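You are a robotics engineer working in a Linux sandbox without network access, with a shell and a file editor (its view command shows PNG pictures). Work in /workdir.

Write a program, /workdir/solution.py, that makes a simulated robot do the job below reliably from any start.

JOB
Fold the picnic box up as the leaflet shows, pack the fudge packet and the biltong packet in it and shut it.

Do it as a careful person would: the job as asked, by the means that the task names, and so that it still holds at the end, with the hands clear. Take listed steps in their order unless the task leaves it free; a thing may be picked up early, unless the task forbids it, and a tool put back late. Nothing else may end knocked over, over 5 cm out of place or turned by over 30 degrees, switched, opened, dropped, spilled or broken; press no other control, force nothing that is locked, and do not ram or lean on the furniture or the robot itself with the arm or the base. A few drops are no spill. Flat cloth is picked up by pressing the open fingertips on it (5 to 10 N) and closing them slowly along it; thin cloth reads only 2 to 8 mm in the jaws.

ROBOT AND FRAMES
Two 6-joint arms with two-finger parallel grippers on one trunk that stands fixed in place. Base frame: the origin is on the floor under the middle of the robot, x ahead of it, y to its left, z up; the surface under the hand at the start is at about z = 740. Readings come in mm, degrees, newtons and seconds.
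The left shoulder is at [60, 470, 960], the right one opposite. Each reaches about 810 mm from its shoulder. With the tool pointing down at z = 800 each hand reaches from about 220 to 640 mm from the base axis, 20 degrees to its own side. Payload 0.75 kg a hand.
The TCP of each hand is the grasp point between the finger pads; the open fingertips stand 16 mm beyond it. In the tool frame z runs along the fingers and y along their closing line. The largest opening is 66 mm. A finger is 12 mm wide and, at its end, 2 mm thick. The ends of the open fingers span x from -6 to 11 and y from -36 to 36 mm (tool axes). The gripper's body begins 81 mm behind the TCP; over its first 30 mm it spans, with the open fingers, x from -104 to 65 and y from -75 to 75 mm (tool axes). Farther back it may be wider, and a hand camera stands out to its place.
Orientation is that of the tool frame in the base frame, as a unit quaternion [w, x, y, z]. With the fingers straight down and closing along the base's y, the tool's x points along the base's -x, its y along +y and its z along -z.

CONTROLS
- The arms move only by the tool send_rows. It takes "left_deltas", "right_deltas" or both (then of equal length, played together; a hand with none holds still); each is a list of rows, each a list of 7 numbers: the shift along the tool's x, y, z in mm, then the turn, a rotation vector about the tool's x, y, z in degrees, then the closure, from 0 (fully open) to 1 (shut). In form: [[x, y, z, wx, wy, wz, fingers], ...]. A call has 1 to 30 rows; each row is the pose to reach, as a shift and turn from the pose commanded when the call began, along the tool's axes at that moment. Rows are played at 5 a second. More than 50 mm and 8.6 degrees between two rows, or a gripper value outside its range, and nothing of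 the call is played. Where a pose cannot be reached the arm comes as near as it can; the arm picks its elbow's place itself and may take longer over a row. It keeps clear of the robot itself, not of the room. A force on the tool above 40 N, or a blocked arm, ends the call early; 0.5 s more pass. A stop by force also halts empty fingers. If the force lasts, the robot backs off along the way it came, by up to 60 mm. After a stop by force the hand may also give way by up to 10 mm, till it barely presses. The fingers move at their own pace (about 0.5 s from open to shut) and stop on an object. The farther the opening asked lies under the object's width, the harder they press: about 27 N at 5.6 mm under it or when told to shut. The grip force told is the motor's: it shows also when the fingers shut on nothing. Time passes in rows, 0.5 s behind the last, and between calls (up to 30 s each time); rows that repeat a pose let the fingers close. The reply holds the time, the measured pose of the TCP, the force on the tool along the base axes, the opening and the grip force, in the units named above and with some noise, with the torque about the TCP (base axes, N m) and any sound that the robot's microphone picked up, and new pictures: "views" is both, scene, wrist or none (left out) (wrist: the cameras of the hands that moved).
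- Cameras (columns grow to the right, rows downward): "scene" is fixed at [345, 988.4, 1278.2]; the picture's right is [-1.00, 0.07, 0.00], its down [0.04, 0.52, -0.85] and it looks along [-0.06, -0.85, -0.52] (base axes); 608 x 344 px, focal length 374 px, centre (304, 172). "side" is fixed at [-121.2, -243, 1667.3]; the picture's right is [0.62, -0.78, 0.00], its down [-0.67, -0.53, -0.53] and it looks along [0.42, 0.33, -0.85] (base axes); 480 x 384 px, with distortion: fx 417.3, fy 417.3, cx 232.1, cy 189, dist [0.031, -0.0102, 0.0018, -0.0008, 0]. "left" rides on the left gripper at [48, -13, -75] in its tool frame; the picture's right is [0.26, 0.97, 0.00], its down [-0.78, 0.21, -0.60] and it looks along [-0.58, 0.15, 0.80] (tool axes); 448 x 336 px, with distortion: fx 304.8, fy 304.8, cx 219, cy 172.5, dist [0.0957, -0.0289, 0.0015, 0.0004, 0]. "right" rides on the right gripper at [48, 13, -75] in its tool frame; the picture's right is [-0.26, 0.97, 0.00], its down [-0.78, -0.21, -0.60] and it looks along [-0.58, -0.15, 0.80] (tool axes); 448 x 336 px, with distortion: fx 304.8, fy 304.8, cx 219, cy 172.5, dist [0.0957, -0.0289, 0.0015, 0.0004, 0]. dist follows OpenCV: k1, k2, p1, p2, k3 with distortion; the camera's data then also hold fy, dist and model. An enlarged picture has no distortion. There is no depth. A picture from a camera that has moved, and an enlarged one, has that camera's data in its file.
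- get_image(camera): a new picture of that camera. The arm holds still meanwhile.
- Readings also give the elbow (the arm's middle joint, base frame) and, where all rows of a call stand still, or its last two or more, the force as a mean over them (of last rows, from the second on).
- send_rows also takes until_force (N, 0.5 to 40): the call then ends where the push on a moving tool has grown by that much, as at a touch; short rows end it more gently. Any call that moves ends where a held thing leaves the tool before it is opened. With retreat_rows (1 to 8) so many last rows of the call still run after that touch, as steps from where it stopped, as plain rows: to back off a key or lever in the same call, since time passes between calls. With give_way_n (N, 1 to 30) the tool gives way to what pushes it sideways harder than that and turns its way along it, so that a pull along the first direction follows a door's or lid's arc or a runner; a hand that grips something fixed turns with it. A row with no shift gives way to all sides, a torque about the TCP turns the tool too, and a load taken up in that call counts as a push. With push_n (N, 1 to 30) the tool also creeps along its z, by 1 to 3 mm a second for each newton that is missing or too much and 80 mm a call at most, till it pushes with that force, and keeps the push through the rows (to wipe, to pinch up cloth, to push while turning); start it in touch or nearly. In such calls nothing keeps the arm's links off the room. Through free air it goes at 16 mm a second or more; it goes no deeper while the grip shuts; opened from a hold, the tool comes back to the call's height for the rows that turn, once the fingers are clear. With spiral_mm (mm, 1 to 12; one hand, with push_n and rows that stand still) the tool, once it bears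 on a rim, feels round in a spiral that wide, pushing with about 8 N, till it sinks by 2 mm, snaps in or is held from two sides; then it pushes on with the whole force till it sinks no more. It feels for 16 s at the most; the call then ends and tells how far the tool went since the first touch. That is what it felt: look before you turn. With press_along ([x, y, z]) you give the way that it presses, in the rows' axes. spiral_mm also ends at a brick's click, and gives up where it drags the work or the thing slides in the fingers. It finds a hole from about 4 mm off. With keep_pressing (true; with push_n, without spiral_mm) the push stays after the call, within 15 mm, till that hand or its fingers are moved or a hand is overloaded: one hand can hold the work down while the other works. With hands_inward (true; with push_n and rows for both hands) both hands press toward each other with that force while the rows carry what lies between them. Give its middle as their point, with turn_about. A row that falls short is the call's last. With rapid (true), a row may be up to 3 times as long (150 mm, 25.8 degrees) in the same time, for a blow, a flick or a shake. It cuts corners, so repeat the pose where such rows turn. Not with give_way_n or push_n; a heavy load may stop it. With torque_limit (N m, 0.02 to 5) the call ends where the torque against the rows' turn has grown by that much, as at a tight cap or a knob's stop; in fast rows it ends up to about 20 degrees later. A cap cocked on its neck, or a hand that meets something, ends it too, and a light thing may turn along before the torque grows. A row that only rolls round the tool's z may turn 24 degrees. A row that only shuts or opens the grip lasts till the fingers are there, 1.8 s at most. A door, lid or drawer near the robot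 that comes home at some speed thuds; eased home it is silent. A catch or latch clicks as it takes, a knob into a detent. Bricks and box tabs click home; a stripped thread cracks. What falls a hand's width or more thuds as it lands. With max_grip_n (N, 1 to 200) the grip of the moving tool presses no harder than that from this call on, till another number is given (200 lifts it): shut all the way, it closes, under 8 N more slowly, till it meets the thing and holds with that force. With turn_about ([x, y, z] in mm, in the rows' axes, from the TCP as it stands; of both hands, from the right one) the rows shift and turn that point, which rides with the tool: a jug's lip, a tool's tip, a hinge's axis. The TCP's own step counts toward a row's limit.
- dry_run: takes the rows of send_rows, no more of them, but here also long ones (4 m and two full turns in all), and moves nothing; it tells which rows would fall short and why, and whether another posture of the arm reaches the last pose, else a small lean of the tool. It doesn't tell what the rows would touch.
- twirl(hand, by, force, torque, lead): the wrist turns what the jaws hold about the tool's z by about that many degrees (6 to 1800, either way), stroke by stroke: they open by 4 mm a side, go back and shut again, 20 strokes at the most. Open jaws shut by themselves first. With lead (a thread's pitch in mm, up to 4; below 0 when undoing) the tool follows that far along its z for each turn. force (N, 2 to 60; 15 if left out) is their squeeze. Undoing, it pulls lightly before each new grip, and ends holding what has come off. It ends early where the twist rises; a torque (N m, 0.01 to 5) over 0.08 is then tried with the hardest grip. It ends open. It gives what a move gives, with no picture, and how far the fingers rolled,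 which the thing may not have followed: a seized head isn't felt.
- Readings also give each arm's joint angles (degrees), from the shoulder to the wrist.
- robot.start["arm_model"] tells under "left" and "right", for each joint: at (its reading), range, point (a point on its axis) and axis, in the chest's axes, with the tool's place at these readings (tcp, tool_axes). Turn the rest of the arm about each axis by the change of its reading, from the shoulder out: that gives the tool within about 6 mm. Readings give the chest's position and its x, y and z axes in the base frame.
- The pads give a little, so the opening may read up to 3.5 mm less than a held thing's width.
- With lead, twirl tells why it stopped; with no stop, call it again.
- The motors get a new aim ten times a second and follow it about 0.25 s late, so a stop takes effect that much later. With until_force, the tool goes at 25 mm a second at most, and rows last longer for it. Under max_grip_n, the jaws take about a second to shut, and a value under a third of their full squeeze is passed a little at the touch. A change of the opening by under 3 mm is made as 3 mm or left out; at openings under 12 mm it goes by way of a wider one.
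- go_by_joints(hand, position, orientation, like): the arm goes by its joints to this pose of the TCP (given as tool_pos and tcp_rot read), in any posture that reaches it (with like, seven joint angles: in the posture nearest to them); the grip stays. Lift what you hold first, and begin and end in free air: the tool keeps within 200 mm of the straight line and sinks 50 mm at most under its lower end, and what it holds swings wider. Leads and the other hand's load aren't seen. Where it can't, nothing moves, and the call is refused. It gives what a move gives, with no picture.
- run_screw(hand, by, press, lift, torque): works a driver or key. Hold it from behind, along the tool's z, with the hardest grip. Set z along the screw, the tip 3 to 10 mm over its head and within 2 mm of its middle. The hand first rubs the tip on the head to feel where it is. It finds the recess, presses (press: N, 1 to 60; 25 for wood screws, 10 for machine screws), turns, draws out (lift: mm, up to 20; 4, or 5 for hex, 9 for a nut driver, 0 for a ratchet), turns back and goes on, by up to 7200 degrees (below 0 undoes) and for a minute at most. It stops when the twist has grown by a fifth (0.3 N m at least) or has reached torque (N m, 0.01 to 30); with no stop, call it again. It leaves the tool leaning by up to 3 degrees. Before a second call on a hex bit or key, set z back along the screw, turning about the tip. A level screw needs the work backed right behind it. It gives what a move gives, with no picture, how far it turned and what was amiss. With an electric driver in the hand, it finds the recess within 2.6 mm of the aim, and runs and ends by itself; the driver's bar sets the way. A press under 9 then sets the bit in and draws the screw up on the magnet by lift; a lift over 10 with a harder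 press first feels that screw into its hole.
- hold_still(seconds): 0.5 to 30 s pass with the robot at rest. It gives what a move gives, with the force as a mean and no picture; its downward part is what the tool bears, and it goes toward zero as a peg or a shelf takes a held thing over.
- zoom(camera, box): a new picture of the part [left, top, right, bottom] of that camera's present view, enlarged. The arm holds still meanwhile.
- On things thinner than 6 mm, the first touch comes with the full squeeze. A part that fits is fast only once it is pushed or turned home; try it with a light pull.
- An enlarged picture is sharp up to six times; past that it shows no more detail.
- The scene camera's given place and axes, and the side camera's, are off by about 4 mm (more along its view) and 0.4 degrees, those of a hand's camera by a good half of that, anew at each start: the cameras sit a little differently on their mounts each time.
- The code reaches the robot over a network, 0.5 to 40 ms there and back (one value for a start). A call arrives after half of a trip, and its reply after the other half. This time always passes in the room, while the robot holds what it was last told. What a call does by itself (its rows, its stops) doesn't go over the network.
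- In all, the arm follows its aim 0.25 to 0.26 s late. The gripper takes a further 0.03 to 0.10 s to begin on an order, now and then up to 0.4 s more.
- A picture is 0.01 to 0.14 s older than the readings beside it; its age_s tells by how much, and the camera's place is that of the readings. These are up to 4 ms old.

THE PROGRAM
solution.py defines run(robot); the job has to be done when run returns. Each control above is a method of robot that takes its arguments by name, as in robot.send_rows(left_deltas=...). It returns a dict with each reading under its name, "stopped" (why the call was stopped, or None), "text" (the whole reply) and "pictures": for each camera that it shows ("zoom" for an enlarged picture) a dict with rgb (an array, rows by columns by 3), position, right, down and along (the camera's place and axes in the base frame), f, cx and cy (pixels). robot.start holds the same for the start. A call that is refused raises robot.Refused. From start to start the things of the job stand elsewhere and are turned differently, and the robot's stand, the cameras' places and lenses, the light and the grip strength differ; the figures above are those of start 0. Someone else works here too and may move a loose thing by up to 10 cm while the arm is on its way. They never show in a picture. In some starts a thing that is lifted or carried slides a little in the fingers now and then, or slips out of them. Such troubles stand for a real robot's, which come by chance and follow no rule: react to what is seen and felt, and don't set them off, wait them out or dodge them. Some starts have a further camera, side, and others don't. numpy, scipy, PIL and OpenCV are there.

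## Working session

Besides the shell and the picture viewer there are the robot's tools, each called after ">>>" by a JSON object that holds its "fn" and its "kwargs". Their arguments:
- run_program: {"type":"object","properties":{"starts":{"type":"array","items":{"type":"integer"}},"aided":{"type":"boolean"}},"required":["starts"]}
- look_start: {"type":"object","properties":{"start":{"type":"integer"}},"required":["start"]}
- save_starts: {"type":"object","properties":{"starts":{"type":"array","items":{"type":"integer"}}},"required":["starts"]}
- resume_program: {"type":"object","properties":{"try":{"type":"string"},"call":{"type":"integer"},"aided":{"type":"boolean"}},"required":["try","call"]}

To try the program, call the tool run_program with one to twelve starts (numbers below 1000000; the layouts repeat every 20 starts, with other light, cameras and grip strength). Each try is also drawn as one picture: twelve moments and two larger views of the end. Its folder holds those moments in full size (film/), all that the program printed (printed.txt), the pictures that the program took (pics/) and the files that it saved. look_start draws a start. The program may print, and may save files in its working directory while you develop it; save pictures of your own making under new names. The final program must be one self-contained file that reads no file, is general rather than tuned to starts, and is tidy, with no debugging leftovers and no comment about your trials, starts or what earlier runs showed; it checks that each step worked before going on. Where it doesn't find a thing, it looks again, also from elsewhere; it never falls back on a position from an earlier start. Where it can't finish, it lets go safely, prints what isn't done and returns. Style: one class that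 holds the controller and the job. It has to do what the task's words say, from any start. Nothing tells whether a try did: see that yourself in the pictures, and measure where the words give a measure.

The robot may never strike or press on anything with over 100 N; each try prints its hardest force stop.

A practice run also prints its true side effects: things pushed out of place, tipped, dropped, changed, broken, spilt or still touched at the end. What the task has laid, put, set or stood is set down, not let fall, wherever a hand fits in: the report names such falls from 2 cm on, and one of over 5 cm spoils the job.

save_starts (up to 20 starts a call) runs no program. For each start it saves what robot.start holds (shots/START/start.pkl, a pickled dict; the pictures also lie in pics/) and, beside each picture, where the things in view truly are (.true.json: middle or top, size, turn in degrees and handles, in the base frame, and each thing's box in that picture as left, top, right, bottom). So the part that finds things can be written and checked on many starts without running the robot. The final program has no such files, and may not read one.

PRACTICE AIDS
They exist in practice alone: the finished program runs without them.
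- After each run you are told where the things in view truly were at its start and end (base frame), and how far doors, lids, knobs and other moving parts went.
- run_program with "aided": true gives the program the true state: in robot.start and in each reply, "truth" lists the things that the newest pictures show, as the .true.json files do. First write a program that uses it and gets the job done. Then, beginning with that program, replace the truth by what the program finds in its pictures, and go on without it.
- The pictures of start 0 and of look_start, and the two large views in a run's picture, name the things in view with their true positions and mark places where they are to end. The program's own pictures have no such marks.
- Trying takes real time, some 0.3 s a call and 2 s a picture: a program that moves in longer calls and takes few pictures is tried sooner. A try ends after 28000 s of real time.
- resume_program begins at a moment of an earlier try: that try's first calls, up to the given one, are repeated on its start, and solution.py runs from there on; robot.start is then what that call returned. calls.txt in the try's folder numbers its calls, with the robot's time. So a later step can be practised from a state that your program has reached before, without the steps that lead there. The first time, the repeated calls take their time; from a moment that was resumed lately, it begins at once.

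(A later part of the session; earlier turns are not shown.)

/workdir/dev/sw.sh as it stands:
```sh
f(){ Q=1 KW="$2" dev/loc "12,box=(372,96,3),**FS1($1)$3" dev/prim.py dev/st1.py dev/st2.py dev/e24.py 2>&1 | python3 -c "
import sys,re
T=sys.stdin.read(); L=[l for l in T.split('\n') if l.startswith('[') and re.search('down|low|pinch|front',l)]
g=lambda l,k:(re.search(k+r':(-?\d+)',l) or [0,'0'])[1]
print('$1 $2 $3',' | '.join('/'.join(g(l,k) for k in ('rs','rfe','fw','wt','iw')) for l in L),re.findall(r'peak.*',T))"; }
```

```bash
cd /workdir; cat dev/st1.py; cat dev/st2.py; cat dev/st3.py; cat dev/e26.py; cat dev/e24.py; cat dev/states.py
```

```text
def sd(a): return math.sin(math.radians(a))
def cd(a): return math.cos(math.radians(a))
class X:
    def __init__(s,c,cal):
        s.c=c; s.T=Two(c,cal); s.L,s.R=s.T.L,s.T.R; s.S=Scene(c,s.T)
    def W(s,*p): return s.S.W(*p)
    def look(s,tag,at=(0,0,40),w=400,cam='scene'): s.S.look(tag,cam,at,w); s.S.upd()
    def ang(s,n): return s.c.truth[n]['now']
    def go(s,a,wps,pt=Z3,mm=25,deg=6,dF=5,**kw): return s.T.go(a,a.line(wps,pt,mm,deg,dF),**kw)
    def hop(s,a,p,R,g,pt,z=830):
        p0,R0=a.goal(); p0=p0+R0@pt
        if p0[2]<z-3: s.go(a,[(A(p0[0],p0[1],z),None,None,Z3)],pt,dF=99)
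        s.T.go(a,a.joint(A(p[0],p[1],max(z,p[2])),R,g,pt))
        if p[2]<z: s.go(a,[(p,)],pt,20)
    def hold(s,a,u,v,R,N=25,z=830,F=Z3):
        t=TIP(); s.hop(a,s.W(u,v,14),s.S.Q@R,1,t,z); s.go(a,[(s.W(u,v,2.8),),(None,None,None,F+A(0,0,-N))],t,5)
    def free(s,a,z=830):
        t=TIP(); s.go(a,[(None,None,None,Z3)],t,dF=10); p,R=a.goal(); p=p+R@t; s.go(a,[(A(p[0],p[1],z),)],t)
    def aside(s,a):
        k=1 if a.h=='left' else -1; s.free(a); R=a.goal()[1]; s.T.go(a,a.joint(A(350,s.S.B[1]+k*210,850),Rx(-k*20)@DOWN,None,TIP()))
    def track(s,a,pts,R,side):
        # pts: (point, gap, force[, R]) for the finger on that side of the hand
        out=[]
        for p,g,F,*r in pts:
            R=r[0] if r else R; t=TIP(side*g/2); q=a.ik(p-R@t,R); F=A(*F); out.append((q,1-g/66,F,a.bend(q,F,t)))
        return out
    def off(s,a,o,n): return (a.at(o)-a.goal()[0]-a.goal()[1]@o)@n
    def wait(s,t): s.c.note(s.c.robot.hold_still(seconds=t))
    def side(s,k,presses=((145,10),)):
        name='right side' if k>0 else 'left side'; L,R=s.L,s.R; Q=s.S.Q; n=Q@A(k,0,0)
        s.hold(R,-60*k,0,Rx(35)@DOWN if k>0 else Rz(-15)@Rx(42)@Rz(15)@DOWN,F=3*n); hp=lambda:s.W(86.5*k,42,1.4); P=lambda b,r:arcp(hp(),n,b,r)[0]; N=lambda b:-n*sd(b)+A(0,0,cd(b))
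        r,o,Rh=s.lift(L,P,n,53.2,-k,lambda:s.ang(name),G=58 if k>0 else 66,roll=4 if k>0 else 2); s.stroke(L,P,n,53.2,o,r,60)
        s.T.go(L,s.track(L,[(P(b,r),g,-H*n) for g,b,r,H in ((50,72,45,5),(42,85,42,4),(34,100,42,4),(26,112,42,4))],Rh,-k))
        for top,t in presses:
            s.T.go(L,s.track(L,[(P(b,43),22 if b<130 else 14,F*N(b)) for b,F in ((112,4),(122,4.5),(133,5),(139,6),(145,7),(150,11),(153,13)) if b<=top],Rh,-k))
            if t: s.wait(t)
            s.look(f'over {top} {t}',(60*k,0,40),300)
            s.T.go(L,s.track(L,[(P(b,43),g,F*N(b)) for b,g,F in ((135,22,3),(120,26,1),(105,34,0),(90,42,0),(75,50,0),(65,58,0))],Rh,-k))
        s.go(L,[(P(65,43)+A(0,0,40),)],o); s.aside(L); s.free(R); s.look('rest',(60*k,0,40),300)
    def ear(s,a,ku,kv,tilt=20):
        name=f"{'right' if ku>0 else 'left'} {'back' if kv>0 else 'front'} ear"; Q=s.S.Q; sign=-ku*kv
        R=Q@Rx(-kv*tilt)@upright(A(ku,0,0),sign); R0=Q@Rx(-kv*tilt)@Ry(5*ku)@upright(A(ku,0,0),sign); P=lambda u,v,z:s.W(u*ku,v*kv,z); o=TIP(sign*22.5)
        s.hop(a,P(116,124,62),R0,1-45/66,o)
        s.go(a,[(P(116,124,15),),(P(88,126,15),),(P(75,122,15),),(P(64,113,16),),(P(57,100,18),R),(P(55,84,22),)],o,9)
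        s.T.go(a,s.track(a,[(P(55,84,22),g,Z3) for g in (34,23,13,13)],R,sign)+s.track(a,[(P(u,v,24),g,Z3) for u,v,g in ((45,92,13),(48,100,13),(50,104,26),(51,105,40),(52,105,54),(52,105,66),(52,103,66),(51,97,66),(49,88,66),(48,78,66),(48,66,66),(50,54,66))],R,-sign))
        s.T.go(a,[(a.ik(P(87,54,24)-R@TIP(),R),g,Z3,np.zeros(6)) for g in (.2,.4,.6,.8,1,1,1)]); s.wait(2); s.look('flat',(70*ku,90*kv,30),260); print('   gap',s.c.r[a.h+'_finger_gap'],s.c.r[a.h+'_grasp_force'])
        s.T.go(a,a.stay(.6)+a.stay(.3)); s.go(a,[(P(87,54,90),)],TIP(),16); s.look(name)
    def ears(s):
        L,R=s.L,s.R
        s.hold(R,0,-20,Rx(32)@DOWN,20); s.ear(L,1,1); s.ear(L,-1,1); s.aside(L); s.aside(R)
        s.hold(L,0,20,Rx(-32)@DOWN,20); s.ear(R,1,-1,32); s.ear(R,-1,-1,20); s.aside(R); s.free(L)
    def stroke(s,a,P,n,Ln,o,r,top,H=6):
        Z=A(0,0,1); e=P(r,Ln); h=min(e[2]-740,9); z=e[2]-740-h; out=P(0,Ln+8)
        s.go(a,[(out+Z*(z+3),),(out+Z*z,None,None,(0,0,-3 if z<.5 else 0))],o,5)
        V=7 if z<.5 else 1; s.go(a,[(e-Z*h,None,None,-H*n*.5-V*Z),(None,None,None,-H*n-V*Z),(None,None,None,-H*n)],o,3,dF=3)
        s.go(a,[(P(b,Ln)-Z*h,None,None,-H*n) for b in np.linspace(r+3,top,int((top-r)/6)+1)],o)
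        print(f'   stroke from {r} to {top}: off {s.off(a,o,n):.1f} gf {s.c.r[a.h+"_grasp_force"]} tip',s.S.inv(a.at(o)))
    def lift(s,a,P,n,Ln,sign,rest,G=50,roll=5,H=6,top=40,need=6,pre=np.eye(3)):
        o=TIP(sign*G/2); R=pre@lean(n,-roll)@upright(n,sign); Z=A(0,0,1)
        s.hop(a,P(0,Ln+8)+Z*9,R,1-G/66,o)
        for k in range(6):
            r=rest()
            if r>=need: return r,o,R
            s.stroke(a,P,n,Ln,o,r,top,H)
            s.go(a,[(P(top*.6,Ln),None,None,-2*n),(P(top*.3,Ln+4),None,None,Z3),(P(0,Ln+10)+Z*10,)],o,8,dF=3); s.look('lift',s.S.inv(P(0,0)),260)
        raise RuntimeError('no lift')
    def precrease(s,held=False):
        L,R=s.L,s.R; Q=s.S.Q; n=Q@A(0,-1,0); Z=A(0,0,1)
        if not held: s.hold(L,0,-103,Rx(-45)@DOWN)
        P=lambda b,r:arcp(s.W(0,-144.5,1.4)+6.8*(n*cd(b/2)+Z*sd(b/2)),n,b,r)[0]
        r0=s.lift(R,P,n,51.2,-1,lambda:s.ang('wall top')+s.ang('inner wall'),top=48,need=6,H=7,roll=15)[0]
        U=lean(n,-40)@upright(n,-1); G=24; o=TIP(-G/2); h=P(r0,51.2)[2]-740; r1=51.2-.8*h
        s.go(R,[(P(0,66)+Z*12,U,1-G/66),(P(0,62)+Z*3,),(P(0,60)+Z,None,None,(0,0,-2))],o,8)
        s.go(R,[(P(0,r1)+Z,None,None,-4*n-Z)]+[(P(b,r),None,None,-3*n) for b,r in ((6,r1-1),(14,min(r1-2,44)),(24,41),(36,40),(50,40),(65,40),(80,40),(95,40))],o,8,dF=2)
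        s.T.go(R,s.track(R,[(P(b,38),g,3*(-n*sd(b)+Z*cd(b))) for b,g in ((105,18),(115,12),(125,6),(135,0),(143,0),(150,0))],U,-1)); o=TIP(); s.wait(3); s.look('pre',(0,-120,30),300)
        s.go(R,[(P(130,42),None,None,Z3),(P(95,45),),(P(70,60),),(P(70,60)+Z*30,)],o,15,dF=9); s.free(L); s.look('pre2',(0,-120,30),300)
    def front(s):
        L,R=s.L,s.R; Q=s.S.Q; n=Q@A(0,-1,0); Z=A(0,0,1); h0=s.W(0,-91.5,1.4); U=upright(n,-1); o=TIP(-33)
        s.hold(L,0,10,Rx(-35)@DOWN)
        P=lambda b,r:arcp(h0,n,b,r)[0]
        s.hop(R,P(0,85)+Z*70,lean(n,-45)@U,0,o); s.go(R,[(P(0,85)+Z*20,),(P(0,70)+Z*5,),(P(0,64)+Z*1.5,None,None,(0,0,-3))],o,8); s.look('ready',(0,-120,30),300)
        s.go(R,[(P(0,55)+Z*1.5,None,None,-4*n-Z)]+[(P(b,r),None,None,-4*n) for b,r in ((8,52),(16,50),(25,47),(35,45))],o,4); s.look('35',(0,-120,30),300)
        s.go(R,[(P(b,44),None,None,-3.5*n) for b in (45,55,65,75,86)],o,6); s.look('86',(0,-90,30),300)
        D=lambda v,z:h0-n*v+Z*z; pts=[]
        for zo,vi,zi in ((42,46,82),(38,45,73),(35,43,65),(32,39,56),(30,35,48),(28,31,41),(28,27,36),(28,22,32),(28,17,29.5),(28,12,28)):
            vo=-3.5; pts.append((D(vo,zo),math.hypot(vi-vo,zi-zo),-4*n-Z*(zi<66)*3,lean(n,-math.degrees(math.atan2(zi-zo,vi-vo)))@U))
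        for k in (0,5):
            s.T.go(R,s.track(R,pts[k:k+5],None,-1)); s.look('down',(0,-90,30),300); s.tips(R)
        s.go(R,[(D(3.4,20),U,None,-4*n)],TIP(),4); r=s.T.go(R,R.stay(1)*4); print(r['text']); s.look('pinch',(0,-90,30),300); s.tips(R)
        s.T.go(R,R.stay(.6)*2); s.go(R,[(None,None,None,Z3),(D(3.4,90),)],TIP()); s.look('front',(0,-90,30),300)
    def tips(s,a): s.S.tips(a)
    def drag(s,x,y,yaw,grips,N=12):
        t=TIP(); T=s.T; hands=[a for a,*_ in grips]; z=A(0,0,-N)
        for a,u,v,R in grips: s.hop(a,s.W(u,v,14),R,1,t)
        T.settle(*hands); T.run(**{a.h[0].upper():a.line([(s.W(u,v,2.8),),(None,None,None,z)],t,5) for a,u,v,R in grips})
        loc=[s.S.inv(a.at(t)) for a in hands]; B1,Q1=A(x,y,740),Rz(yaw); mu=.3
        for it in range(5):
            now=[a.at(t) for a in hands]; end=[B1+Q1@p for p in loc]; err=max(np.linalg.norm((a-b)[:2]) for a,b in zip(now,end)); print('   drag',it,err,now)
            if err<3.5: break
            d0=now[0]-now[1]; d1=end[0]-end[1]; turn=math.degrees(math.atan2(d0[0]*d1[1]-d0[1]*d1[0],d0[:2]@d1[:2])); n=math.ceil(err/12)+1; P={}
            for a,p in zip(hands,now):
                m0,m1=sum(now)/2,sum(end)/2; way=[m0+(m1-m0)*f+Rz(turn*f)@(p-m0) for f in np.linspace(0,1,n+1)]; R=a.goal()[1]; P[a.h[0].upper()]=[]
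                for p0,p1 in zip(way,way[1:]):
                    d=(p1-p0)*A(1,1,0); p1=A(p1[0],p1[1],742.8); P[a.h[0].upper()]+=s.track(a,[(p1,0,z+d/np.linalg.norm(d)*min(1,np.linalg.norm(d)*n/err*1.5)*mu*N)],R,1)
            T.run(**P); mu+=.08
        T.run(**{a.h[0].upper():s.track(a,[(A(*a.at(t)[:2],h),0,F) for h,F in ((742.8,z),(742.8,z/2),(744,Z3),(755,Z3),(785,Z3),(815,Z3))],a.goal()[1],1) for a in hands}); s.look('dragged',(0,50,0),700)
    def limit(s,a,R,g,pt,y,z=740):
        # nearest x that the point can take
        p0,R0=s.c.cmd[a.h]; lo,hi=170,290
        while hi-lo>2:
            x=(lo+hi)/2; rows=[[float(v) for v in (*(R0.T@(A(*P)-R@pt-p0)),*lg(R0.T@R),g)] for P in ((330,y,860),(330,y,z),(x,y,z))]
            r=s.c.note(s.c.robot.dry_run(**{a.h+'_deltas':rows}))
            if any('short' in k for k in r): lo=x
            else: hi=x
        return hi
    def side2(s,k,top=145,t=10):
        name='right side' if k>0 else 'left side'; L,R=s.L,s.R; Q=s.S.Q; n=Q@A(k,0,0); Z=A(0,0,1)
        s.hold(R,-60*k,0,Rx(35)@DOWN if k>0 else Rz(-15)@Rx(42)@Rz(15)@DOWN,F=3*n); hp=lambda:s.W(86.5*k,15,1.4); P=lambda b,r:arcp(hp(),n,b,r)[0]; N=lambda b:-n*sd(b)+A(0,0,cd(b))
        o=A(8,0,16); Rh=Q@Rz(180)@DOWN
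        s.hop(L,P(0,61)+Z*9,Rh,1,o)
        for i in range(4):
            r=s.ang(name)
            if r>6: break
            s.stroke(L,P,n,53.2,o,r,40); s.look('up',(86*k,15,20),200)
            s.go(L,[(P(24,53),None,None,-2*n),(P(12,57),None,None,Z3),(P(0,63)+Z*10,)],o,8,dF=3); s.look('lift',(86*k,15,20),200)
        else: raise RuntimeError('no lift')
        s.stroke(L,P,n,53.2,o,r,60); s.look('60',(86*k,15,20),200)
        s.go(L,[(P(b,r),None,None,-H*n) for b,r,H in ((72,45,5),(85,42,4),(100,42,4))]+[(P(b,43),None,None,F*N(b)) for b,F in ((112,4),(122,4.5),(133,5),(139,6),(145,7))],o)
        s.wait(t); s.look(f'over {top} {t}',(60*k,0,40),300)
        s.go(L,[(P(b,43),None,None,F*N(b)) for b,F in ((135,3),(120,1),(105,0),(90,0),(75,0),(65,0))]+[(P(65,43)+Z*40,)],o); s.aside(L); s.free(R); s.look('rest',(60*k,0,40),300)
    def front2(s,held=False,F=5,dv=0,dz=0,fine=True):
        L,R=s.L,s.R; Q=s.S.Q; n=Q@A(0,-1,0); Z=A(0,0,1); U=upright(n,-1); lk=lambda t:s.look(t,(0,-100,40),300)
        if not held: s.hold(L,0,10,Rx(-35)@DOWN)
        P=lambda b,r:arcp(s.W(0,-91.5,1.4),n,b,r)[0]
        r0=s.lift(R,P,n,111,-1,lambda:s.ang('front wall')+(s.ang('wall top')+s.ang('inner wall'))/2,top=42,need=5,H=6,roll=15)[0]
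        h0=s.W(0,-91.5+dv,1.4+dz); P=lambda b,r:arcp(h0,n,b,r)[0]; V=lambda a:lean(n,-a)@U; o=TIP(-25); e=P(r0,111)[2]-740; r1=111-.5*(e-3)
        s.go(R,[(P(0,121)+Z*3,V(28)),(P(0,r1)+Z*2,None,None,-2.5*n)],o,6)
        s.go(R,[(P(b,r),V(a),None,-2*n) for b,r,a in ((8,r1-4,30),(18,r1-8,35),(30,92,40),(45,88,45),(60,86,45),(72,86,45))],o,14); lk('72')
        s.go(R,[(P(50,95),None,None,Z3),(P(30,110),),(P(20,142),)],o,20); s.T.go(R,R.stay(1)*2); lk('rest'); r0=s.ang('front wall'); h0=s.W(0,-91.5+dv,1.4+dz)
        fl=lambda b:P(b,111)-(n*cd(59)+Z*sd(59))*28 if b<59 else P(b,83+(b-59)*.3)
        s.go(R,[(fl(r0)+n*10,),(fl(r0),None,None,-2*n)],TIP(2),10)
        s.T.go(R,s.track(R,[(fl(b),float(np.clip((b-45)*1.4,0,50)),-2*n) for b in np.linspace(r0+5,88,9)],V(45),1)); lk('up')
        D=lambda v,z:h0-n*v+Z*z; pts=[]
        for vo,zo,vi,zi,H,V in ((-32,58,3,93,3,0),(-26,57,9,92,4,1),(-19,55,16,89,3,1),(-12,51,24,84,2,1),(-9,47,30,78,1,1),(-7,42,35,70,1,2),(-6,38,38,62,1,2),(-5,36,40,55,1,3),(-4,33,40,47,1,F),(-3,31,38,39,2,F),(-2,29,34,33,2,3),(-2,27,28,27,3,2),(-2,24,21,24,3,0),(-2,22,15,22,3,0)):
            pts.append((D(vo,zo),math.hypot(vi-vo,zi-zo),-H*n-Z*V,lean(n,-math.degrees(math.atan2(zi-zo,vi-vo)))@U))
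        for i,j in ((0,5),(5,8),(8,11),(11,14)):
            s.T.go(R,s.track(R,pts[i:j],None,-1)); lk('down'); fine and s.tips(R)
        s.go(R,[(D(3.4,14),U,1-22/66,-2*n),(D(3.4,9),)],TIP(),4); lk('low'); r=s.T.go(R,R.stay(1)*4); print(r['text'][-300:]); lk('pinch'); s.tips(R)
        s.T.go(R,R.stay(.6)*2); s.go(R,[(None,None,None,Z3),(D(3.4,90),)],TIP()); lk('front')
    def nudge(s,a,k,v=30):
        n=s.S.Q@A(k,0,0); sg=1; R=s.S.Q@Rx(-15)@upright(A(1,0,0),sg); o=TIP(sg*k*20)
        s.hop(a,s.W(108*k,v,42),R,1-40/66,o); s.go(a,[(s.W(87*k,v,42),)],o,5); s.go(a,[(s.W(98*k,v,45),),(s.W(98*k,v,90),)],o,15); s.look('nudge')
class X(X):
    def front2(s,held=False,dv=0,dz=0,fine=True,stop=False,up=6):
        L,R=s.L,s.R; Q=s.S.Q; n=Q@A(0,-1,0); Z=A(0,0,1); U=upright(n,-1); lk=lambda t:s.look(t,(0,-100,40),300)
        if not held: s.hold(L,0,20,Rx(-35)@DOWN,18)
        P=lambda b,r:arcp(s.W(0,-91.5,1.4),n,b,r)[0]
        r0=s.lift(R,P,n,111,-1,lambda:s.ang('front wall')+(s.ang('wall top')+s.ang('inner wall'))/2,top=42,need=3,H=6,roll=15)[0]
        h0=s.W(0,-91.5+dv,1.4+dz); P=lambda b,r:arcp(h0,n,b,r)[0]; V=lambda a:lean(n,-a)@U; o=TIP(-25); e=P(r0,111)[2]-740; r1=111-.5*(e-3)
        s.go(R,[(P(0,121)+Z*3,V(28)),(P(0,r1)+Z*2,None,None,-2.5*n)],o,6)
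        s.go(R,[(P(b,r),V(a),None,-2*n) for b,r,a in ((8,r1-4,30),(18,r1-8,35),(30,92,40),(45,88,45),(60,86,45),(72,86,45))],o,14); lk('72')
        s.go(R,[(P(50,95),None,None,Z3),(P(30,110),),(P(20,142),)],o,20); s.T.go(R,R.stay(1)*2); lk('rest'); r0=s.ang('front wall'); h0=s.W(0,-91.5+dv,1.4+dz)
        fl=lambda b:P(b,111)-(n*cd(59)+Z*sd(59))*28 if b<59 else P(b,83+(b-59)*.3)
        s.go(R,[(fl(r0)+n*10,),(fl(r0),None,None,-2*n)],TIP(2),10)
        s.T.go(R,s.track(R,[(fl(b),float(np.clip((b-45)*1.4,0,50)),-2*n) for b in np.linspace(r0+5,88,9)],V(45),1)); lk('up')
        D=lambda v,z:h0-n*v+Z*z; pts=[]
        for vo,zo,vi,zi,H,V in ((-32,58,3,93,3,0),(-26,56,10,93,4,1),(-20,52,18,90,3,1),(-14,47,26,85,2,1),(-11,42,33,79,1,1),(-9,36,39,71,1,2),(-7,30,43,62,1,2),(-6,25,45,54,1,3),(-5,21,45,46,1,4),(-4,18,43,37,1,4),(-3,16,39,29,1,3),(-2,15,34,23,2,2),(-2,15,29,18,3,1),(-2,15,25,15.5,3,0)):
            pts.append((D(vo,zo),math.hypot(vi-vo,zi-zo),-H*n-Z*V,lean(n,-math.degrees(math.atan2(zi-zo,vi-vo)))@U))
        for i,j in ((0,5),(5,8),(8,11),(11,14)):
            s.T.go(R,s.track(R,pts[i:j],None,-1)); lk('down'); fine and s.tips(R)
        r=s.T.go(R,s.track(R,[(D(vo,z),g,-2*n+Z*f) for vo,z,g,f in ((-2,15,22,2),(-2,16,17,up),(-1,17,12,up),(0,17,7.5,up),(0,17,7.5,up),(0,17,7.5,up))],U,-1)); lk('pinch'); fine and s.tips(R); s.hear(r)
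        if stop: return
        for grip,push in ((200,12),(200,22),(200,26)):
            r=s.go(R,[(D(3.4,13),U,None,-2*n-Z*push)],TIP(),max_grip_n=grip); lk(f'low {grip} {push}'); fine and s.tips(R); s.hear(r)
            if s.ang('wall top')>86: break
        s.go(R,[(D(3.4,13),U,None,-2*n)],TIP(),max_grip_n=200); lk('low')
        s.T.go(R,R.stay(.6)*2); s.go(R,[(None,None,None,Z3),(D(3.4,90),)],TIP()); lk('front')
    def hear(s,r):
        for k in r:
            if not k.startswith(('left','right','chest','time','stopped','text','pictures','truth')): print('   HEAR',k,r[k])
class X(X):
    def side(s,k,top=164,t=4):
        name='right side' if k>0 else 'left side'; L,R=s.L,s.R; Q=s.S.Q; n=Q@A(k,0,0)
        s.hold(R,-60*k,0,Rx(35)@DOWN if k>0 else Rz(-15)@Rx(42)@Rz(15)@DOWN,20,F=3*n); hp=lambda:s.W(86.5*k,42,1.4); P=lambda b,r:arcp(hp(),n,b,r)[0]; N=lambda b:-n*sd(b)+A(0,0,cd(b))
        r,o,Rh=s.lift(L,P,n,53.2,-k,lambda:s.ang(name),G=58 if k>0 else 66,roll=4 if k>0 else 2); s.stroke(L,P,n,53.2,o,r,60)
        s.T.go(L,s.track(L,[(P(b,r),g,-H*n) for g,b,r,H in ((50,72,45,5),(42,85,42,4),(34,100,42,4),(26,112,42,4))]+[(P(b,43),20,F*N(b)) for b,F in ((122,4.5),(133,5),(139,6),(145,8),(150,11),(155,14),(160,16))],Rh,-k))
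        F=16; o=TIP(-k*10)
        for i in range(3):
            e=(L.at(o)-P(top,43))@A(0,0,1); print('   high by',round(e,1)); s.look('deep',(60*k,0,40),300); s.tips(L)
            if e<2: break
            F=min(F+3,25); s.go(L,[(P(top,43),None,None,F*N(top))],o)
        s.wait(t); s.look(f'over {top} {t}',(60*k,0,40),300)
        s.T.go(L,s.track(L,[(P(b,43),g,F*N(b)) for b,g,F in ((148,20,6),(135,22,3),(120,26,1),(105,34,0),(92,42,0),(80,44,0))],Rh,-k))
        s.go(L,[(s.W(88*k,42,44),),(s.W(80*k,42,48),),(s.W(80*k,42,85),)],TIP(k*22),9); s.aside(L); s.free(R); s.look('rest',(60*k,0,40),300)
    def ear(s,a,ku,kv,tilt=20):
        name=f"{'right' if ku>0 else 'left'} {'back' if kv>0 else 'front'} ear"; Q=s.S.Q; sign=-ku*kv
        R=Q@Rx(-kv*tilt)@upright(A(ku,0,0),sign); R0=Q@Rx(-kv*tilt)@Ry(5*ku)@upright(A(ku,0,0),sign); P=lambda u,v,z:s.W(u*ku,v*kv,z); o=TIP(sign*27.5)
        s.hop(a,P(128,120,62),R0,1-55/66,o); s.go(a,[(P(128,120,15),)],o,12); o=TIP(sign*22.5)
        s.go(a,[(P(112,122,15),None,1-45/66),(P(88,126,15),),(P(75,122,15),),(P(64,113,16),),(P(57,100,18),R),(P(55,84,22),)],o,9)
        s.T.go(a,s.track(a,[(P(55,84,22),g,Z3) for g in (34,23,13,13)],R,sign)+s.track(a,[(P(u,v,24),g,Z3) for u,v,g in ((45,92,13),(48,100,13),(50,104,26),(51,105,40),(52,105,54),(52,105,66),(52,103,66),(51,97,66),(49,88,66),(48,78,66),(48,66,66),(50,54,66))],R,-sign))
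        s.T.go(a,[(a.ik(P(85,54,24)-R@TIP(),R),g,Z3,np.zeros(6)) for g in (.2,.4,.6,.8,1,1,1)]); s.wait(1); s.look('flat',(70*ku,90*kv,30),260); print('   gap',s.c.r[a.h+'_finger_gap'],s.c.r[a.h+'_grasp_force'])
        s.T.go(a,s.track(a,[(P(88,54,z),g,Z3) for g,z in ((14,24),(22,24),(30,28),(38,34),(44,44),(44,58),(44,74),(44,90))],R,sign)); s.look(name)
    def nudge(s,a,k,v=30,tilt=-15):
        n=s.S.Q@A(k,0,0); sg=1; R=s.S.Q@Rx(tilt)@upright(A(1,0,0),sg); o=TIP(sg*k*20)
        s.hop(a,s.W(106*k,v,42),R,1-40/66,o); s.go(a,[(s.W(86*k,v,42),None,None,-n)],o,5); s.look('pushed'); s.go(a,[(s.W(98*k,v,45),None,None,Z3),(s.W(98*k,v,90),)],o,15); s.look('nudge')
    def ears(s):
        L,R=s.L,s.R
        s.hold(L,0,20,Rx(-32)@DOWN,18); s.ear(R,1,-1,32); s.ear(R,-1,-1,20); s.aside(R); s.aside(L)
        s.hold(R,0,-20,Rx(32)@DOWN,18); s.ear(L,1,1); s.ear(L,-1,1); s.nudge(L,-1,50); s.nudge(L,1,50); s.aside(L); s.aside(R)
def main(c,robot):
    x=X(c,CALS[12]); L,R=x.L,x.R
    x.drag(372,95,3,[(L,0,120,Rx(-15)@DOWN),(R,0,-125,Rx(25)@DOWN)]); x.aside(L)
    x.side(1); x.side(-1); x.ears(); x.front2(); x.aside(R); x.free(L); x.look('end')
def main(c,robot):
    import os
    x=X(c,CALS[12]); L,R=x.L,x.R
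    if globals().get('LOCAL'): VIEW.update(az=175,el=25); robot.snap=(lambda *a,**k:0) if os.environ.get('Q') else robot.snap
    x.aside(R); x.front2(fine=False,**eval(os.environ.get('KW','{}')))
EARS={'right side':86,'left side':86,'right back ear':95,'left back ear':95,'right front ear':95,'left front ear':95}
S1={'right side':86,'right back ear':-11,'right front ear':-11}
E79=dict(EARS,**{'right side':78,'left side':79})
E82=dict(EARS,**{'right side':84,'left side':84,'right front ear':80,'left front ear':80})
def FS0(side,ear,wt,iw=0): return dict(EARS,**{'right side':side,'left side':side,'right front ear':ear,'left front ear':ear,'wall top':wt,'inner wall':iw})
def FS1(side,ear): return dict(ang=FS0(side,ear,0),rest={'right side':side-3.2,'left side':side-3.2,'right front ear':ear-3,'left front ear':ear-3})
def FS1(side,ear,sc=78.5): return dict(ang=FS0(side,ear,0),rest={'right side':sc,'left side':sc,'right front ear':ear-7,'left front ear':ear-7})
```

```bash
cd /workdir; . dev/sw.sh; for up in 0 3 6 9; do f 89.5,92,86 "dict(up=$up)" ",mu_f=.9,mu_c=.9,grip=22"; done; cat dev/sim.py
```

```text
89.5,92,86 dict(up=0) ,mu_f=.9,mu_c=.9,grip=22 90/92/91/42/9 | 90/92/91/79/10 | 90/93/91/96/25 | 90/91/90/95/56 | 90/90/89/75/97 | 90/90/89/74/100 | 90/90/89/73/102 | 90/90/90/73/103 | 90/90/90/72/107 | 90/90/89/72/106 ['peak 34 {}']
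89.5,92,86 dict(up=3) ,mu_f=.9,mu_c=.9,grip=22 90/92/91/42/9 | 90/92/91/79/10 | 90/93/91/96/25 | 90/91/90/95/56 | 90/90/90/72/104 | 90/90/90/72/105 | 90/90/90/73/105 | 90/90/90/73/106 | 90/90/89/80/100 | 90/90/89/80/100 ['peak 33 {}']
89.5,92,86 dict(up=6) ,mu_f=.9,mu_c=.9,grip=22 90/92/91/42/9 | 90/92/91/79/10 | 90/93/91/96/25 | 90/91/90/95/56 | 90/90/90/71/105 | 90/90/90/72/106 | 90/90/90/72/106 | 90/89/89/86/96 | 90/90/90/86/94 | 90/90/89/85/94 ['peak 33 {}']
89.5,92,86 dict(up=9) ,mu_f=.9,mu_c=.9,grip=22 90/92/91/42/9 | 90/92/91/79/10 | 90/93/91/96/25 | 90/91/90/95/56 | 90/90/89/72/106 | 90/90/89/72/106 | 90/90/89/90/91 | 90/90/90/88/91 | 90/90/89/88/92 ['peak 33 {}']
# local replica of robot + box, for design only
import mujoco, numpy as np, math, cv2, json, os
_G={}
for _f in ('lib','kin','vis'): exec(open(f'/workdir/dev/{_f}.py').read(),_G)
A,rv,lg,Rx,Ry,Rz,DOWN,R2q,fk,ik,SH,SG,PAN,TH,LIM,H=[_G[k] for k in 'A rv lg Rx Ry Rz DOWN R2q fk ik SH SG PAN TH LIM H'.split()]
KP=A(60,265,227,60,45,10.4); FR=A(.3,.68,.3,.1,.2,.3)*math.pi/180*KP; DAMP=A(7,24,20,6.8,6.3,1.2); ARM=A(.1,.395,.383,.14,.02,.05)
CREASE={'right side':176,'left side':176,'right back ear':48,'left back ear':48,'right front ear':48,'left front ear':48,'front wall':176,'wall top':168,'inner wall':167,
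        'back wall':173,'lid':164,'right lid wing':160,'left lid wing':160,'lid flap':155}
def s3(v,k=1e-3): return ' '.join(f'{x*k:.6g}' for x in np.ravel(v))
def layout(start):
    T={}
    for c in ('scene','side','left','right'):
        f=f'/workdir/shots/{start}/pics/000_{c}.true.json'
        if os.path.exists(f):
            d=json.load(open(f))
            for t in (d if isinstance(d,list) else d['things']): T[t['name']]=t
    return T
class Refused(Exception): pass
class Sim:
    Refused=Refused
    def __init__(s,start=12,box=None,k=.0019,share=.45,mu_f=1.,mu_t=.35,mu_c=.5,ang=None,err=None,seed=0,pk=.08,dt=.002,rest=None,bonus=.15,grip=27):
        T=layout(start); s.rng=np.random.default_rng(seed); s.share=share; s.bonus=bonus; s.err=err or {h:np.zeros(9) for h in H}
        b=T['picnic box']; bx,by,yaw=box or (*b['centre'][:2],b['yaw'])
        lx=next((t['centre'][0] for n,t in T.items() if 'leaflet' in n),674); s.lx=lx
        meshes=[]; act=[]; eq=[]; W=[]
        def finger(sg):
            P=[(x,y*sg,z) for z,x0,x1,y1 in ((16,-2.5,7.5,2),(6,-5.5,10.5,4),(-39,-18,23,18),(-75,-20,25,28)) for x in (x0,x1) for y in (0,y1)]
            return P
        for sg in (1,-1): meshes.append(f'<mesh name="f{sg}" vertex="{s3(finger(sg))}"/>')
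        for h in H:
            ax=('0 0 1','0 1 0','0 1 0','0 0 1','0 1 0','0 0 1'); pos=(SH[h]+s.err[h][6:9],(0,0,0),(60,0,300),(0,0,200),(0,0,100),(0,0,70))
            x=''; c=2 if h=='left' else 4; col=f'contype="{c}" conaffinity="{7-c}" rgba=".25 .25 .3 1"'
            geo=('',f'<geom name="{h} upper" type="capsule" fromto="0 0 0 0 0 .3" size=".035" {col}/>',f'<geom name="{h} fore" type="capsule" fromto="0 0 0 0 0 .2" size=".032" {col}/>',
                 f'<geom name="{h} fore2" type="box" pos="0 0 .06" size=".022 .04 .055" {col}/>',f'<geom name="{h} wrist" type="box" pos="0 0 .03" size=".03 .035 .04" {col}/>','')
            for i in range(6):
                x+=f'<body name="{h}{i}" pos="{s3(pos[i])}" gravcomp="1"><inertial pos="0 0 .05" mass="{(.8,.8,.35,.35,.15,.5)[i]}" diaginertia=".002 .002 .001"/><joint name="{h}{i}" axis="{ax[i]}" damping="{DAMP[i]}" armature="{ARM[i]}" frictionloss="{FR[i]}" solreffriction=".005 1" solimpfriction=".99 .999 .001"/>'+geo[i]
                act.append(f'<position joint="{h}{i}" kp="{KP[i]}"/>')
            x+=f'<body name="{h}" pos="0 0 .13" gravcomp="1"><geom name="{h} rail" type="box" pos="{s3((2.5,0,-96))}" size="{s3((25,75,15))}" mass=".01" {col}/><geom name="{h} mount" type="box" pos="{s3((-62,0,-128))}" size="{s3((42,24,24))}" mass=".01" {col}/><geom name="{h} cam" type="box" pos="{s3((52,-13 if h=="left" else 13,-84))}" size="{s3((13,10,13))}" mass=".01" {col}/>'
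            for sg in (1,-1):
                x+=f'<body name="{h}f{sg}" gravcomp="1"><joint name="{h}f{sg}" type="slide" axis="0 {sg} 0" armature=".25" damping="40"/><geom name="{h} finger{sg}" type="mesh" mesh="f{sg}" mass=".05" priority="2" friction="{mu_f} .005 .0001" {col.replace(".25 .25 .3",".35 .35 .5" if sg>0 else ".5 .3 .3")}/></body>'
            act.append(f'<position joint="{h}f1" kp="19200" forcerange="-54 54"/>'); eq.append(f'<joint joint1="{h}f1" joint2="{h}f-1" solref=".004 1" solimp=".99 .999 .001"/>')
            W.append(x+'</body>'*7)
        def panel(n,o0):
            par,p,a,poly=PAN[n]; o=A(*p,0); poly=np.array(poly,float)
            if n=='inner wall': poly=poly[[0,9,10,11]]
            if n=='base': poly[:2,1]=-83
            V=[(u-o[0],v-o[1],z) for u,v in poly for z in (-TH/2,TH/2)]; meshes.append(f'<mesh name="{n}" vertex="{s3(V)}"/>')
            col='.8 .6 .35' if n in('base','lid','wall top') else '.85 .5 .3' if 'ear' in n or 'wing' in n else '.75 .65 .3' if 'side' in n or 'flap' in n or 'inner' in n else '.7 .55 .4'
            g=f'<geom name="{n}" type="mesh" mesh="{n}" density="180" friction="{mu_c} .005 .0001" rgba="{col} 1"/>'
            def extra(nm,P):
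                meshes.append(f'<mesh name="{nm}" vertex="{s3([(u-o[0],v-o[1],z) for u,v in P for z in (-TH/2,TH/2)])}"/>')
                return f'<geom name="{nm}" type="mesh" mesh="{nm}" density="180" friction="{mu_c} .005 .0001" rgba="{col} 1"/>'
            rect=lambda a,b,c,d:[(a,c),(b,c),(b,d),(a,d)]
            if n=='inner wall':
                for j in (1,5): g+=extra(f'tab{j}',np.array(PAN[n][3],float)[j:j+4])
            if n=='base':
                for j,r in enumerate(((-86.5,86.5,-91.5,-87.5),(-86.5,-67,-87.5,-83),(-29,29,-87.5,-83),(67,86.5,-87.5,-83))): g+=extra(f'base{j}',rect(*r))
            kids=''.join(panel(m,o) for m in PAN if PAN[m][0]==n)
            if par is None: return f'<body name="base" pos="{s3((bx,by,741.4))}" quat="{s3(R2q(Rz(yaw)),1)}"><freejoint name="base"/>{g}{kids}</body>'
            kk=k*CREASE[n]/176*180/math.pi
            return f'<body name="{n}" pos="{s3(o-o0)}"><joint name="{n}" axis="{a[0]} {a[1]} 0" stiffness="{kk*5.5}" damping="{kk*.03}" armature="4e-5" range="-3 3.002" solreflimit=".005 1"/>{g}{kids}</body>'
        W.append(panel('base',A(0,0,0)))
        for n,col in (('fudge packet','.9 .8 .1'),('biltong packet','.7 .1 .1')):
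            t=T.get(n) or {'centre':[300 if 'fudge' in n else 420,-300,751],'yaw':0,'size':[110,45,22] if 'fudge' in n else [120,50,22]}
            W.append(f'<body name="{n}" pos="{s3(t["centre"])}" quat="{s3(R2q(Rz(t["yaw"])),1)}"><freejoint name="{n}"/><geom name="{n}" type="box" size="{s3(t["size"],5e-4)}" mass="{pk}" friction=".5 .005 .0001" rgba="{col} 1"/></body>')
        meshes.append('<mesh name="l1" vertex="%s"/><mesh name="l2" vertex="%s"/>'%(s3([(x,y,z) for x,z in((-96,0),(96,0),(-5,265)) for y in(-210,210)]),s3([(x,y,z) for x,z in((-96,0),(96,0),(5,265),(-96,3)) for y in(-210,210)])))
        xml=f'''<mujoco><compiler angle="radian"/><option timestep="{dt}" integrator="implicitfast" cone="elliptic" impratio="10"><flag multiccd="enable"/></option>
<default><geom solref=".005 1" solimp=".97 .995 .001" condim="3" contype="1" conaffinity="7"/></default><asset>{"".join(meshes)}</asset><worldbody>
<geom name="table" type="plane" pos=".5 0 .74" size=".4 .8 .02" priority="1" friction="{mu_t} .005 .0001" rgba=".4 .6 .45 1"/>
<geom name="shelf" type="box" pos="0 0 .8115" size=".158 .6 .0215" rgba=".15 .15 .15 1" group="3"/>
<geom name="leaflet1" type="mesh" mesh="l1" pos="{s3((lx,330,740))}" rgba=".9 .9 .85 1" group="3"/><geom name="leaflet2" type="mesh" mesh="l2" pos="{s3((lx,-126,740))}" rgba=".9 .9 .85 1" group="3"/>
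{"".join(W)}</worldbody><equality>{"".join(eq)}{"".join(f'<joint name="lock{i}" joint1="{n}" polycoef="1.5708 0 0 0 0" active="false"/>' for i,n in enumerate(("front wall","wall top","inner wall")))}</equality><actuator>{"".join(act)}</actuator></mujoco>'''
        s.m=m=mujoco.MjModel.from_xml_string(xml); s.d=d=mujoco.MjData(m)
        s.qa={h:[m.joint(f'{h}{i}').qposadr[0] for i in range(6)] for h in H}; s.fa={h:[m.joint(f'{h}f{g}').qposadr[0] for g in (1,-1)] for h in H}
        s.names=list(CREASE); s.ca=np.array([m.joint(n).qposadr[0] for n in s.names]); s.acc=np.zeros(14); s.cmd={}; s.gcmd={h:0. for h in H}; s.gnow=dict(s.gcmd); s.grip=grip; s.maxgrip={h:grip for h in H}
        for i,h in enumerate(H):
            s.cmd[h]=(A(455,334,1013) if h=='left' else A(338,-99,974),DOWN); q=np.radians(ik(h,*s.cmd[h])); d.qpos[s.qa[h]]=q+np.radians(s.err[h][:6]); d.ctrl[7*i:7*i+6]=d.qpos[s.qa[h]]; d.qpos[s.fa[h]]=.033; d.ctrl[7*i+6]=.033
        for n,a in (ang or {}).items():
            j=s.names.index(n); d.qpos[s.ca[j]]=m.qpos_spring[s.ca[j]]=math.radians(a); s.acc[j]=abs(a)
        for n,a in (rest or {}).items():
            j=s.names.index(n); m.qpos_spring[s.ca[j]]=math.radians(a); s.acc[j]=abs(a)
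        s.cj=np.array([m.joint(n).id for n in s.names]); s.k0=m.jnt_stiffness[s.cj].copy(); s.ref=np.degrees(m.qpos_spring[s.ca]); s.qf=np.degrees(d.qpos[s.ca])-np.clip(np.degrees(d.qpos[s.ca])-s.ref,-7,7)*-1/5.5; s.locked=False; s.hits={}; s.film=[]; s.amax=np.zeros(14); s.peak=0; s.calls=0; s.cams={}; s.watch=None
        s.advance(.3); s.start=s.reply(); s.start['pictures']={}
    def qread(s,h): return np.degrees(s.d.qpos[s.qa[h]])-s.err[h][:6]
    def wrench(s,h):
        i=H.index(h); J=fk(h,s.qread(h),True)[2].copy(); J[:3]/=1000
        return -np.linalg.lstsq(J.T,s.d.actuator_force[7*i:7*i+6]-DAMP*s.d.qvel[[s.m.joint(f'{h}{j}').dofadr[0] for j in range(6)]],rcond=1e-4)[0]
    def advance(s,T):
        m,d=s.m,s.d
        for _ in range(round(T/.02)):
            for i,h in enumerate(H):
                s.gnow[h]+=np.clip(s.gcmd[h]-s.gnow[h],-.04,.04); d.ctrl[7*i+6]=.033*(1-s.gnow[h])-(.0028 if s.gnow[h]>.999 else 0)*0
                m.actuator_forcerange[7*i+6]=(-2*s.maxgrip[h],54)
            if _ or d.time>0: mujoco.mj_step(m,d,round(.02/m.opt.timestep))
            a=np.degrees(d.qpos[s.ca]); r=s.ref; b=np.abs(a); t=np.maximum(0,b-14)*s.share; t=np.clip(np.sign(a)*np.maximum(t,np.abs(r)*(r*a>0)+(np.maximum(0,b-14)*(s.share+s.bonus)-np.abs(r))*.02/4),-28.6,95)
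            r=np.where((a>0)&(t>np.maximum(r,0)),t,np.where((a<0)&(t<np.minimum(r,0)),t,r)); r=np.where(r>0,np.minimum(r,np.maximum(a+31,0)),r)
            s.ref=r; s.amax=np.maximum(s.amax,a); s.acc=np.maximum(s.acc,np.abs(a)); kk=1/5.5+4.5/5.5*np.exp(-np.maximum(0,s.acc-15)/12); s.qf=np.clip(s.qf,a-7/5.5,a+7/5.5); m.jnt_stiffness[s.cj]=s.k0*(kk+1); m.qpos_spring[s.ca]=np.radians((kk*r+s.qf)/(kk+1))
            if 0 and not s.locked and abs(a[6]+a[7]+a[8]-270)<2.5 and abs(a[6]-90)<3 and abs(a[7]-90)<20: s.locked=True; d.eq_active[2:5]=1
            if round(d.time/.02)%5==0 and d.time>0: s.contacts()
    def contacts(s):
        m,d=s.m,s.d; f=np.zeros(6); tot={}
        for i in range(d.ncon):
            a,b=sorted(m.geom(g).name for g in d.contact.geom[i])
            mujoco.mj_contactForce(m,d,i,f); tot[a,b]=tot.get((a,b),0)+f[0]
        for k,v in tot.items():
            if v>.05: s.hits[k]=max(s.hits.get(k,0),round(v,1))
        s.now=tot
        if not hasattr(s,'pairs'):
            nm=[m.geom(i).name for i in range(m.ngeom)]; Lg=[i for i,n in enumerate(nm) if n.startswith('left ') and n not in CREASE]; Rg=[i for i,n in enumerate(nm) if n.startswith('right ') and n not in CREASE]
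            fx=[i for i,n in enumerate(nm) if n in('shelf','leaflet1','leaflet2')]; card=[i for i,n in enumerate(nm) if n in CREASE or n in('base','table')]
            s.pairs=np.array([(a,b) for a in Lg for b in Rg]+[(a,b) for a in Lg+Rg for b in fx]+[(a,b) for a in Lg+Rg for b in card if 'finger' not in nm[a]]); s.near={}; s.nm=nm; s.tag=''
        a,b=s.pairs.T; rb=np.where(m.geom_rbound>0,m.geom_rbound,9)
        for a,b in s.pairs[np.linalg.norm(d.geom_xpos[a]-d.geom_xpos[b],axis=1)<rb[a]+rb[b]+.012]:
            x=mujoco.mj_geomDistance(m,d,a,b,.012,None)*1000; k=s.nm[a]+'|'+s.nm[b]
            if x<11.9 and x!=0 and x<s.near.get(k,(99,))[0]: s.near[k]=(round(x),s.calls)
    def ang(s): return dict(zip(s.names,np.degrees(s.d.qpos[s.ca]).round(1).tolist()))
    def rests(s): return dict(zip(s.names,s.ref.round(1).tolist()))
    def truth(s):
        d=s.d; out=[]
        for n in ('base','fudge packet','biltong packet'):
            R=d.body(n).xmat.reshape(3,3)
            out.append({'name':'picnic box' if n=='base' else n,'centre':(d.body(n).xpos*1000).round(1).tolist(),'yaw':round(math.degrees(math.atan2(R[1,0],R[0,0])),1),'tilt':round(math.degrees(math.acos(min(1,R[2,2])))),'R':R.copy()})
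        for n,a in s.ang().items(): out.append({'name':'picnic box '+n,'now':a,'pivot':(d.body(n).xpos*1000).round(1).tolist()})
        return out
    def reply(s,stopped=None):
        r={'time':round(s.d.time,2),'stopped':stopped,'text':'','pictures':{},'truth':s.truth()}; s.calls+=1
        for i,h in enumerate(H):
            q=s.qread(h); p,R=fk(h,q); w=s.wrench(h)
            r.update({h+'_tool_pos':p.round(1).tolist(),h+'_tcp_rot':R2q(R),h+'_force':w[:3].round(1).tolist(),h+'_ft_torque':w[3:].round(2).tolist(),
                      h+'_finger_gap':round(max(0,s.d.qpos[s.fa[h]].sum()*1000),1),h+'_grasp_force':round(max(0,-s.d.actuator_force[7*i+6]/2),1)})
        return r
    def hold_still(s,seconds): s.advance(seconds); return s.reply()
    def get_image(s,camera): s.calls+=1; return {'pictures':{camera:None},'truth':s.truth(),'time':round(s.d.time,2)}
    def zoom(s,camera,box): return s.get_image('zoom')
    def send_rows(s,left_deltas=None,right_deltas=None,views=None,max_grip_n=None):
        rows={h:np.array(r,float) for h,r in zip(H,(left_deltas,right_deltas)) if r is not None}; n=len(next(iter(rows.values()))); P={}
        if n>30: raise Refused('rows')
        for h,r in rows.items():
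            if max_grip_n: s.maxgrip[h]=min(s.grip,max_grip_n)
            p0,R0=s.cmd[h]; P[h]=[(p0,R0,s.gcmd[h])]+[(p0+R0@x[:3],R0@rv(x[3:6]),x[6]) for x in r]
            for a,b in zip(P[h],P[h][1:]):
                if np.linalg.norm(a[0]-b[0])>50 or np.linalg.norm(lg(a[1].T@b[1]))>8.6 or not 0<=b[2]<=1: raise Refused(f'row too long {h} {b[0]-a[0]} {lg(a[1].T@b[1])}')
        stop=None
        for k in range(n):
            for f in (.5,1):
                for h in P:
                    a,b=P[h][k],P[h][k+1]; s.cmd[h]=(a[0]+(b[0]-a[0])*f,a[1]@rv(lg(a[1].T@b[1])*f)); s.gcmd[h]=b[2]; q=ik(h,*s.cmd[h]); i=H.index(h)
                    if q is None: raise Refused('unreachable')
                    old=np.degrees(s.d.ctrl[7*i:7*i+6])-s.err[h][:6]
                    alt=q*A(1,1,1,1,-1,1)+A(0,0,0,180,0,180); q,alt=[(x+180)%360-180 for x in (q,alt)]
                    if np.abs(alt-old).sum()<np.abs(q-old).sum(): q=alt
                    if np.abs(q-old).max()>40 or (q<LIM[:,0]-1).any() or (q>LIM[:,1]+1).any(): raise Refused(f'joint jump/limit {h} {q} {old}')
                    s.d.ctrl[7*i:7*i+6]=np.radians(q+s.err[h][:6])
                s.advance(.1)
                F=max(np.linalg.norm(s.wrench(h)[:3]) for h in H); s.peak=max(s.peak,F)
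                if F>52: stop=f'force {F:.0f}'; break
            if s.watch: s.watch()
            if stop: break
        if stop:
            for h in P: s.cmd[h]=fk(h,s.qread(h)); i=H.index(h); s.d.ctrl[7*i:7*i+6]=s.d.qpos[s.qa[h]]
        s.advance(.5); return s.reply(stop)
    def render(s,at,az=200,el=30,width=400,size=(400,300),allg=False,tag=''):
        w,h=size; D=1.2; al=-(Rz(az)@A(math.cos(math.radians(el)),0,math.sin(math.radians(el)))); ri=np.cross(al,A(0,0,1)); ri/=np.linalg.norm(ri); dn=np.cross(al,ri)
        f=w*D/(width/1000); X,Y=np.meshgrid((np.arange(w)-w/2)/f,(np.arange(h)-h/2)/f); V=(al+X[...,None]*ri+Y[...,None]*dn).reshape(-1,3); V/=np.linalg.norm(V,axis=1)[:,None]
        gid=np.zeros(w*h,np.int32); dist=np.zeros(w*h); N=np.zeros(w*h*3)
        mujoco.mj_multiRay(s.m,s.d,np.asarray(at)/1000-al*D,V.ravel(),np.array([1,1,1,allg,0,0],np.uint8),1,-1,gid,dist,N,w*h,10)
        N=N.reshape(-1,3); L=A(.3,.5,.8); img=s.m.geom_rgba[gid,:3]*(.62+.25*(N@L)+.25*np.abs(N@al))[:,None]; img[gid<0]=1
        img=(img.reshape(h,w,3).clip(0,1)*255).astype(np.uint8); g=gid.reshape(h,w); img[1:,1:][(g[1:,1:]!=g[:-1,1:])|(g[1:,1:]!=g[1:,:-1])]//=2
        cv2.putText(img,tag,(3,14),0,.45,(0,0,160),1,cv2.LINE_AA); return img
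    def snap(s,tag='',at=None,**kw): s.film.append(s.render(s.d.body('base').xpos*1000+A(0,0,50) if at is None else at,tag=tag,**kw))
    def save(s,cols=4,f='/workdir/dev/m.png'):
        if not s.film: return
        F=s.film+[np.zeros_like(s.film[0])]*(-len(s.film)%cols)
        cv2.imwrite(f,np.vstack([np.hstack(F[i:i+cols]) for i in range(0,len(F),cols)])[...,::-1])
```

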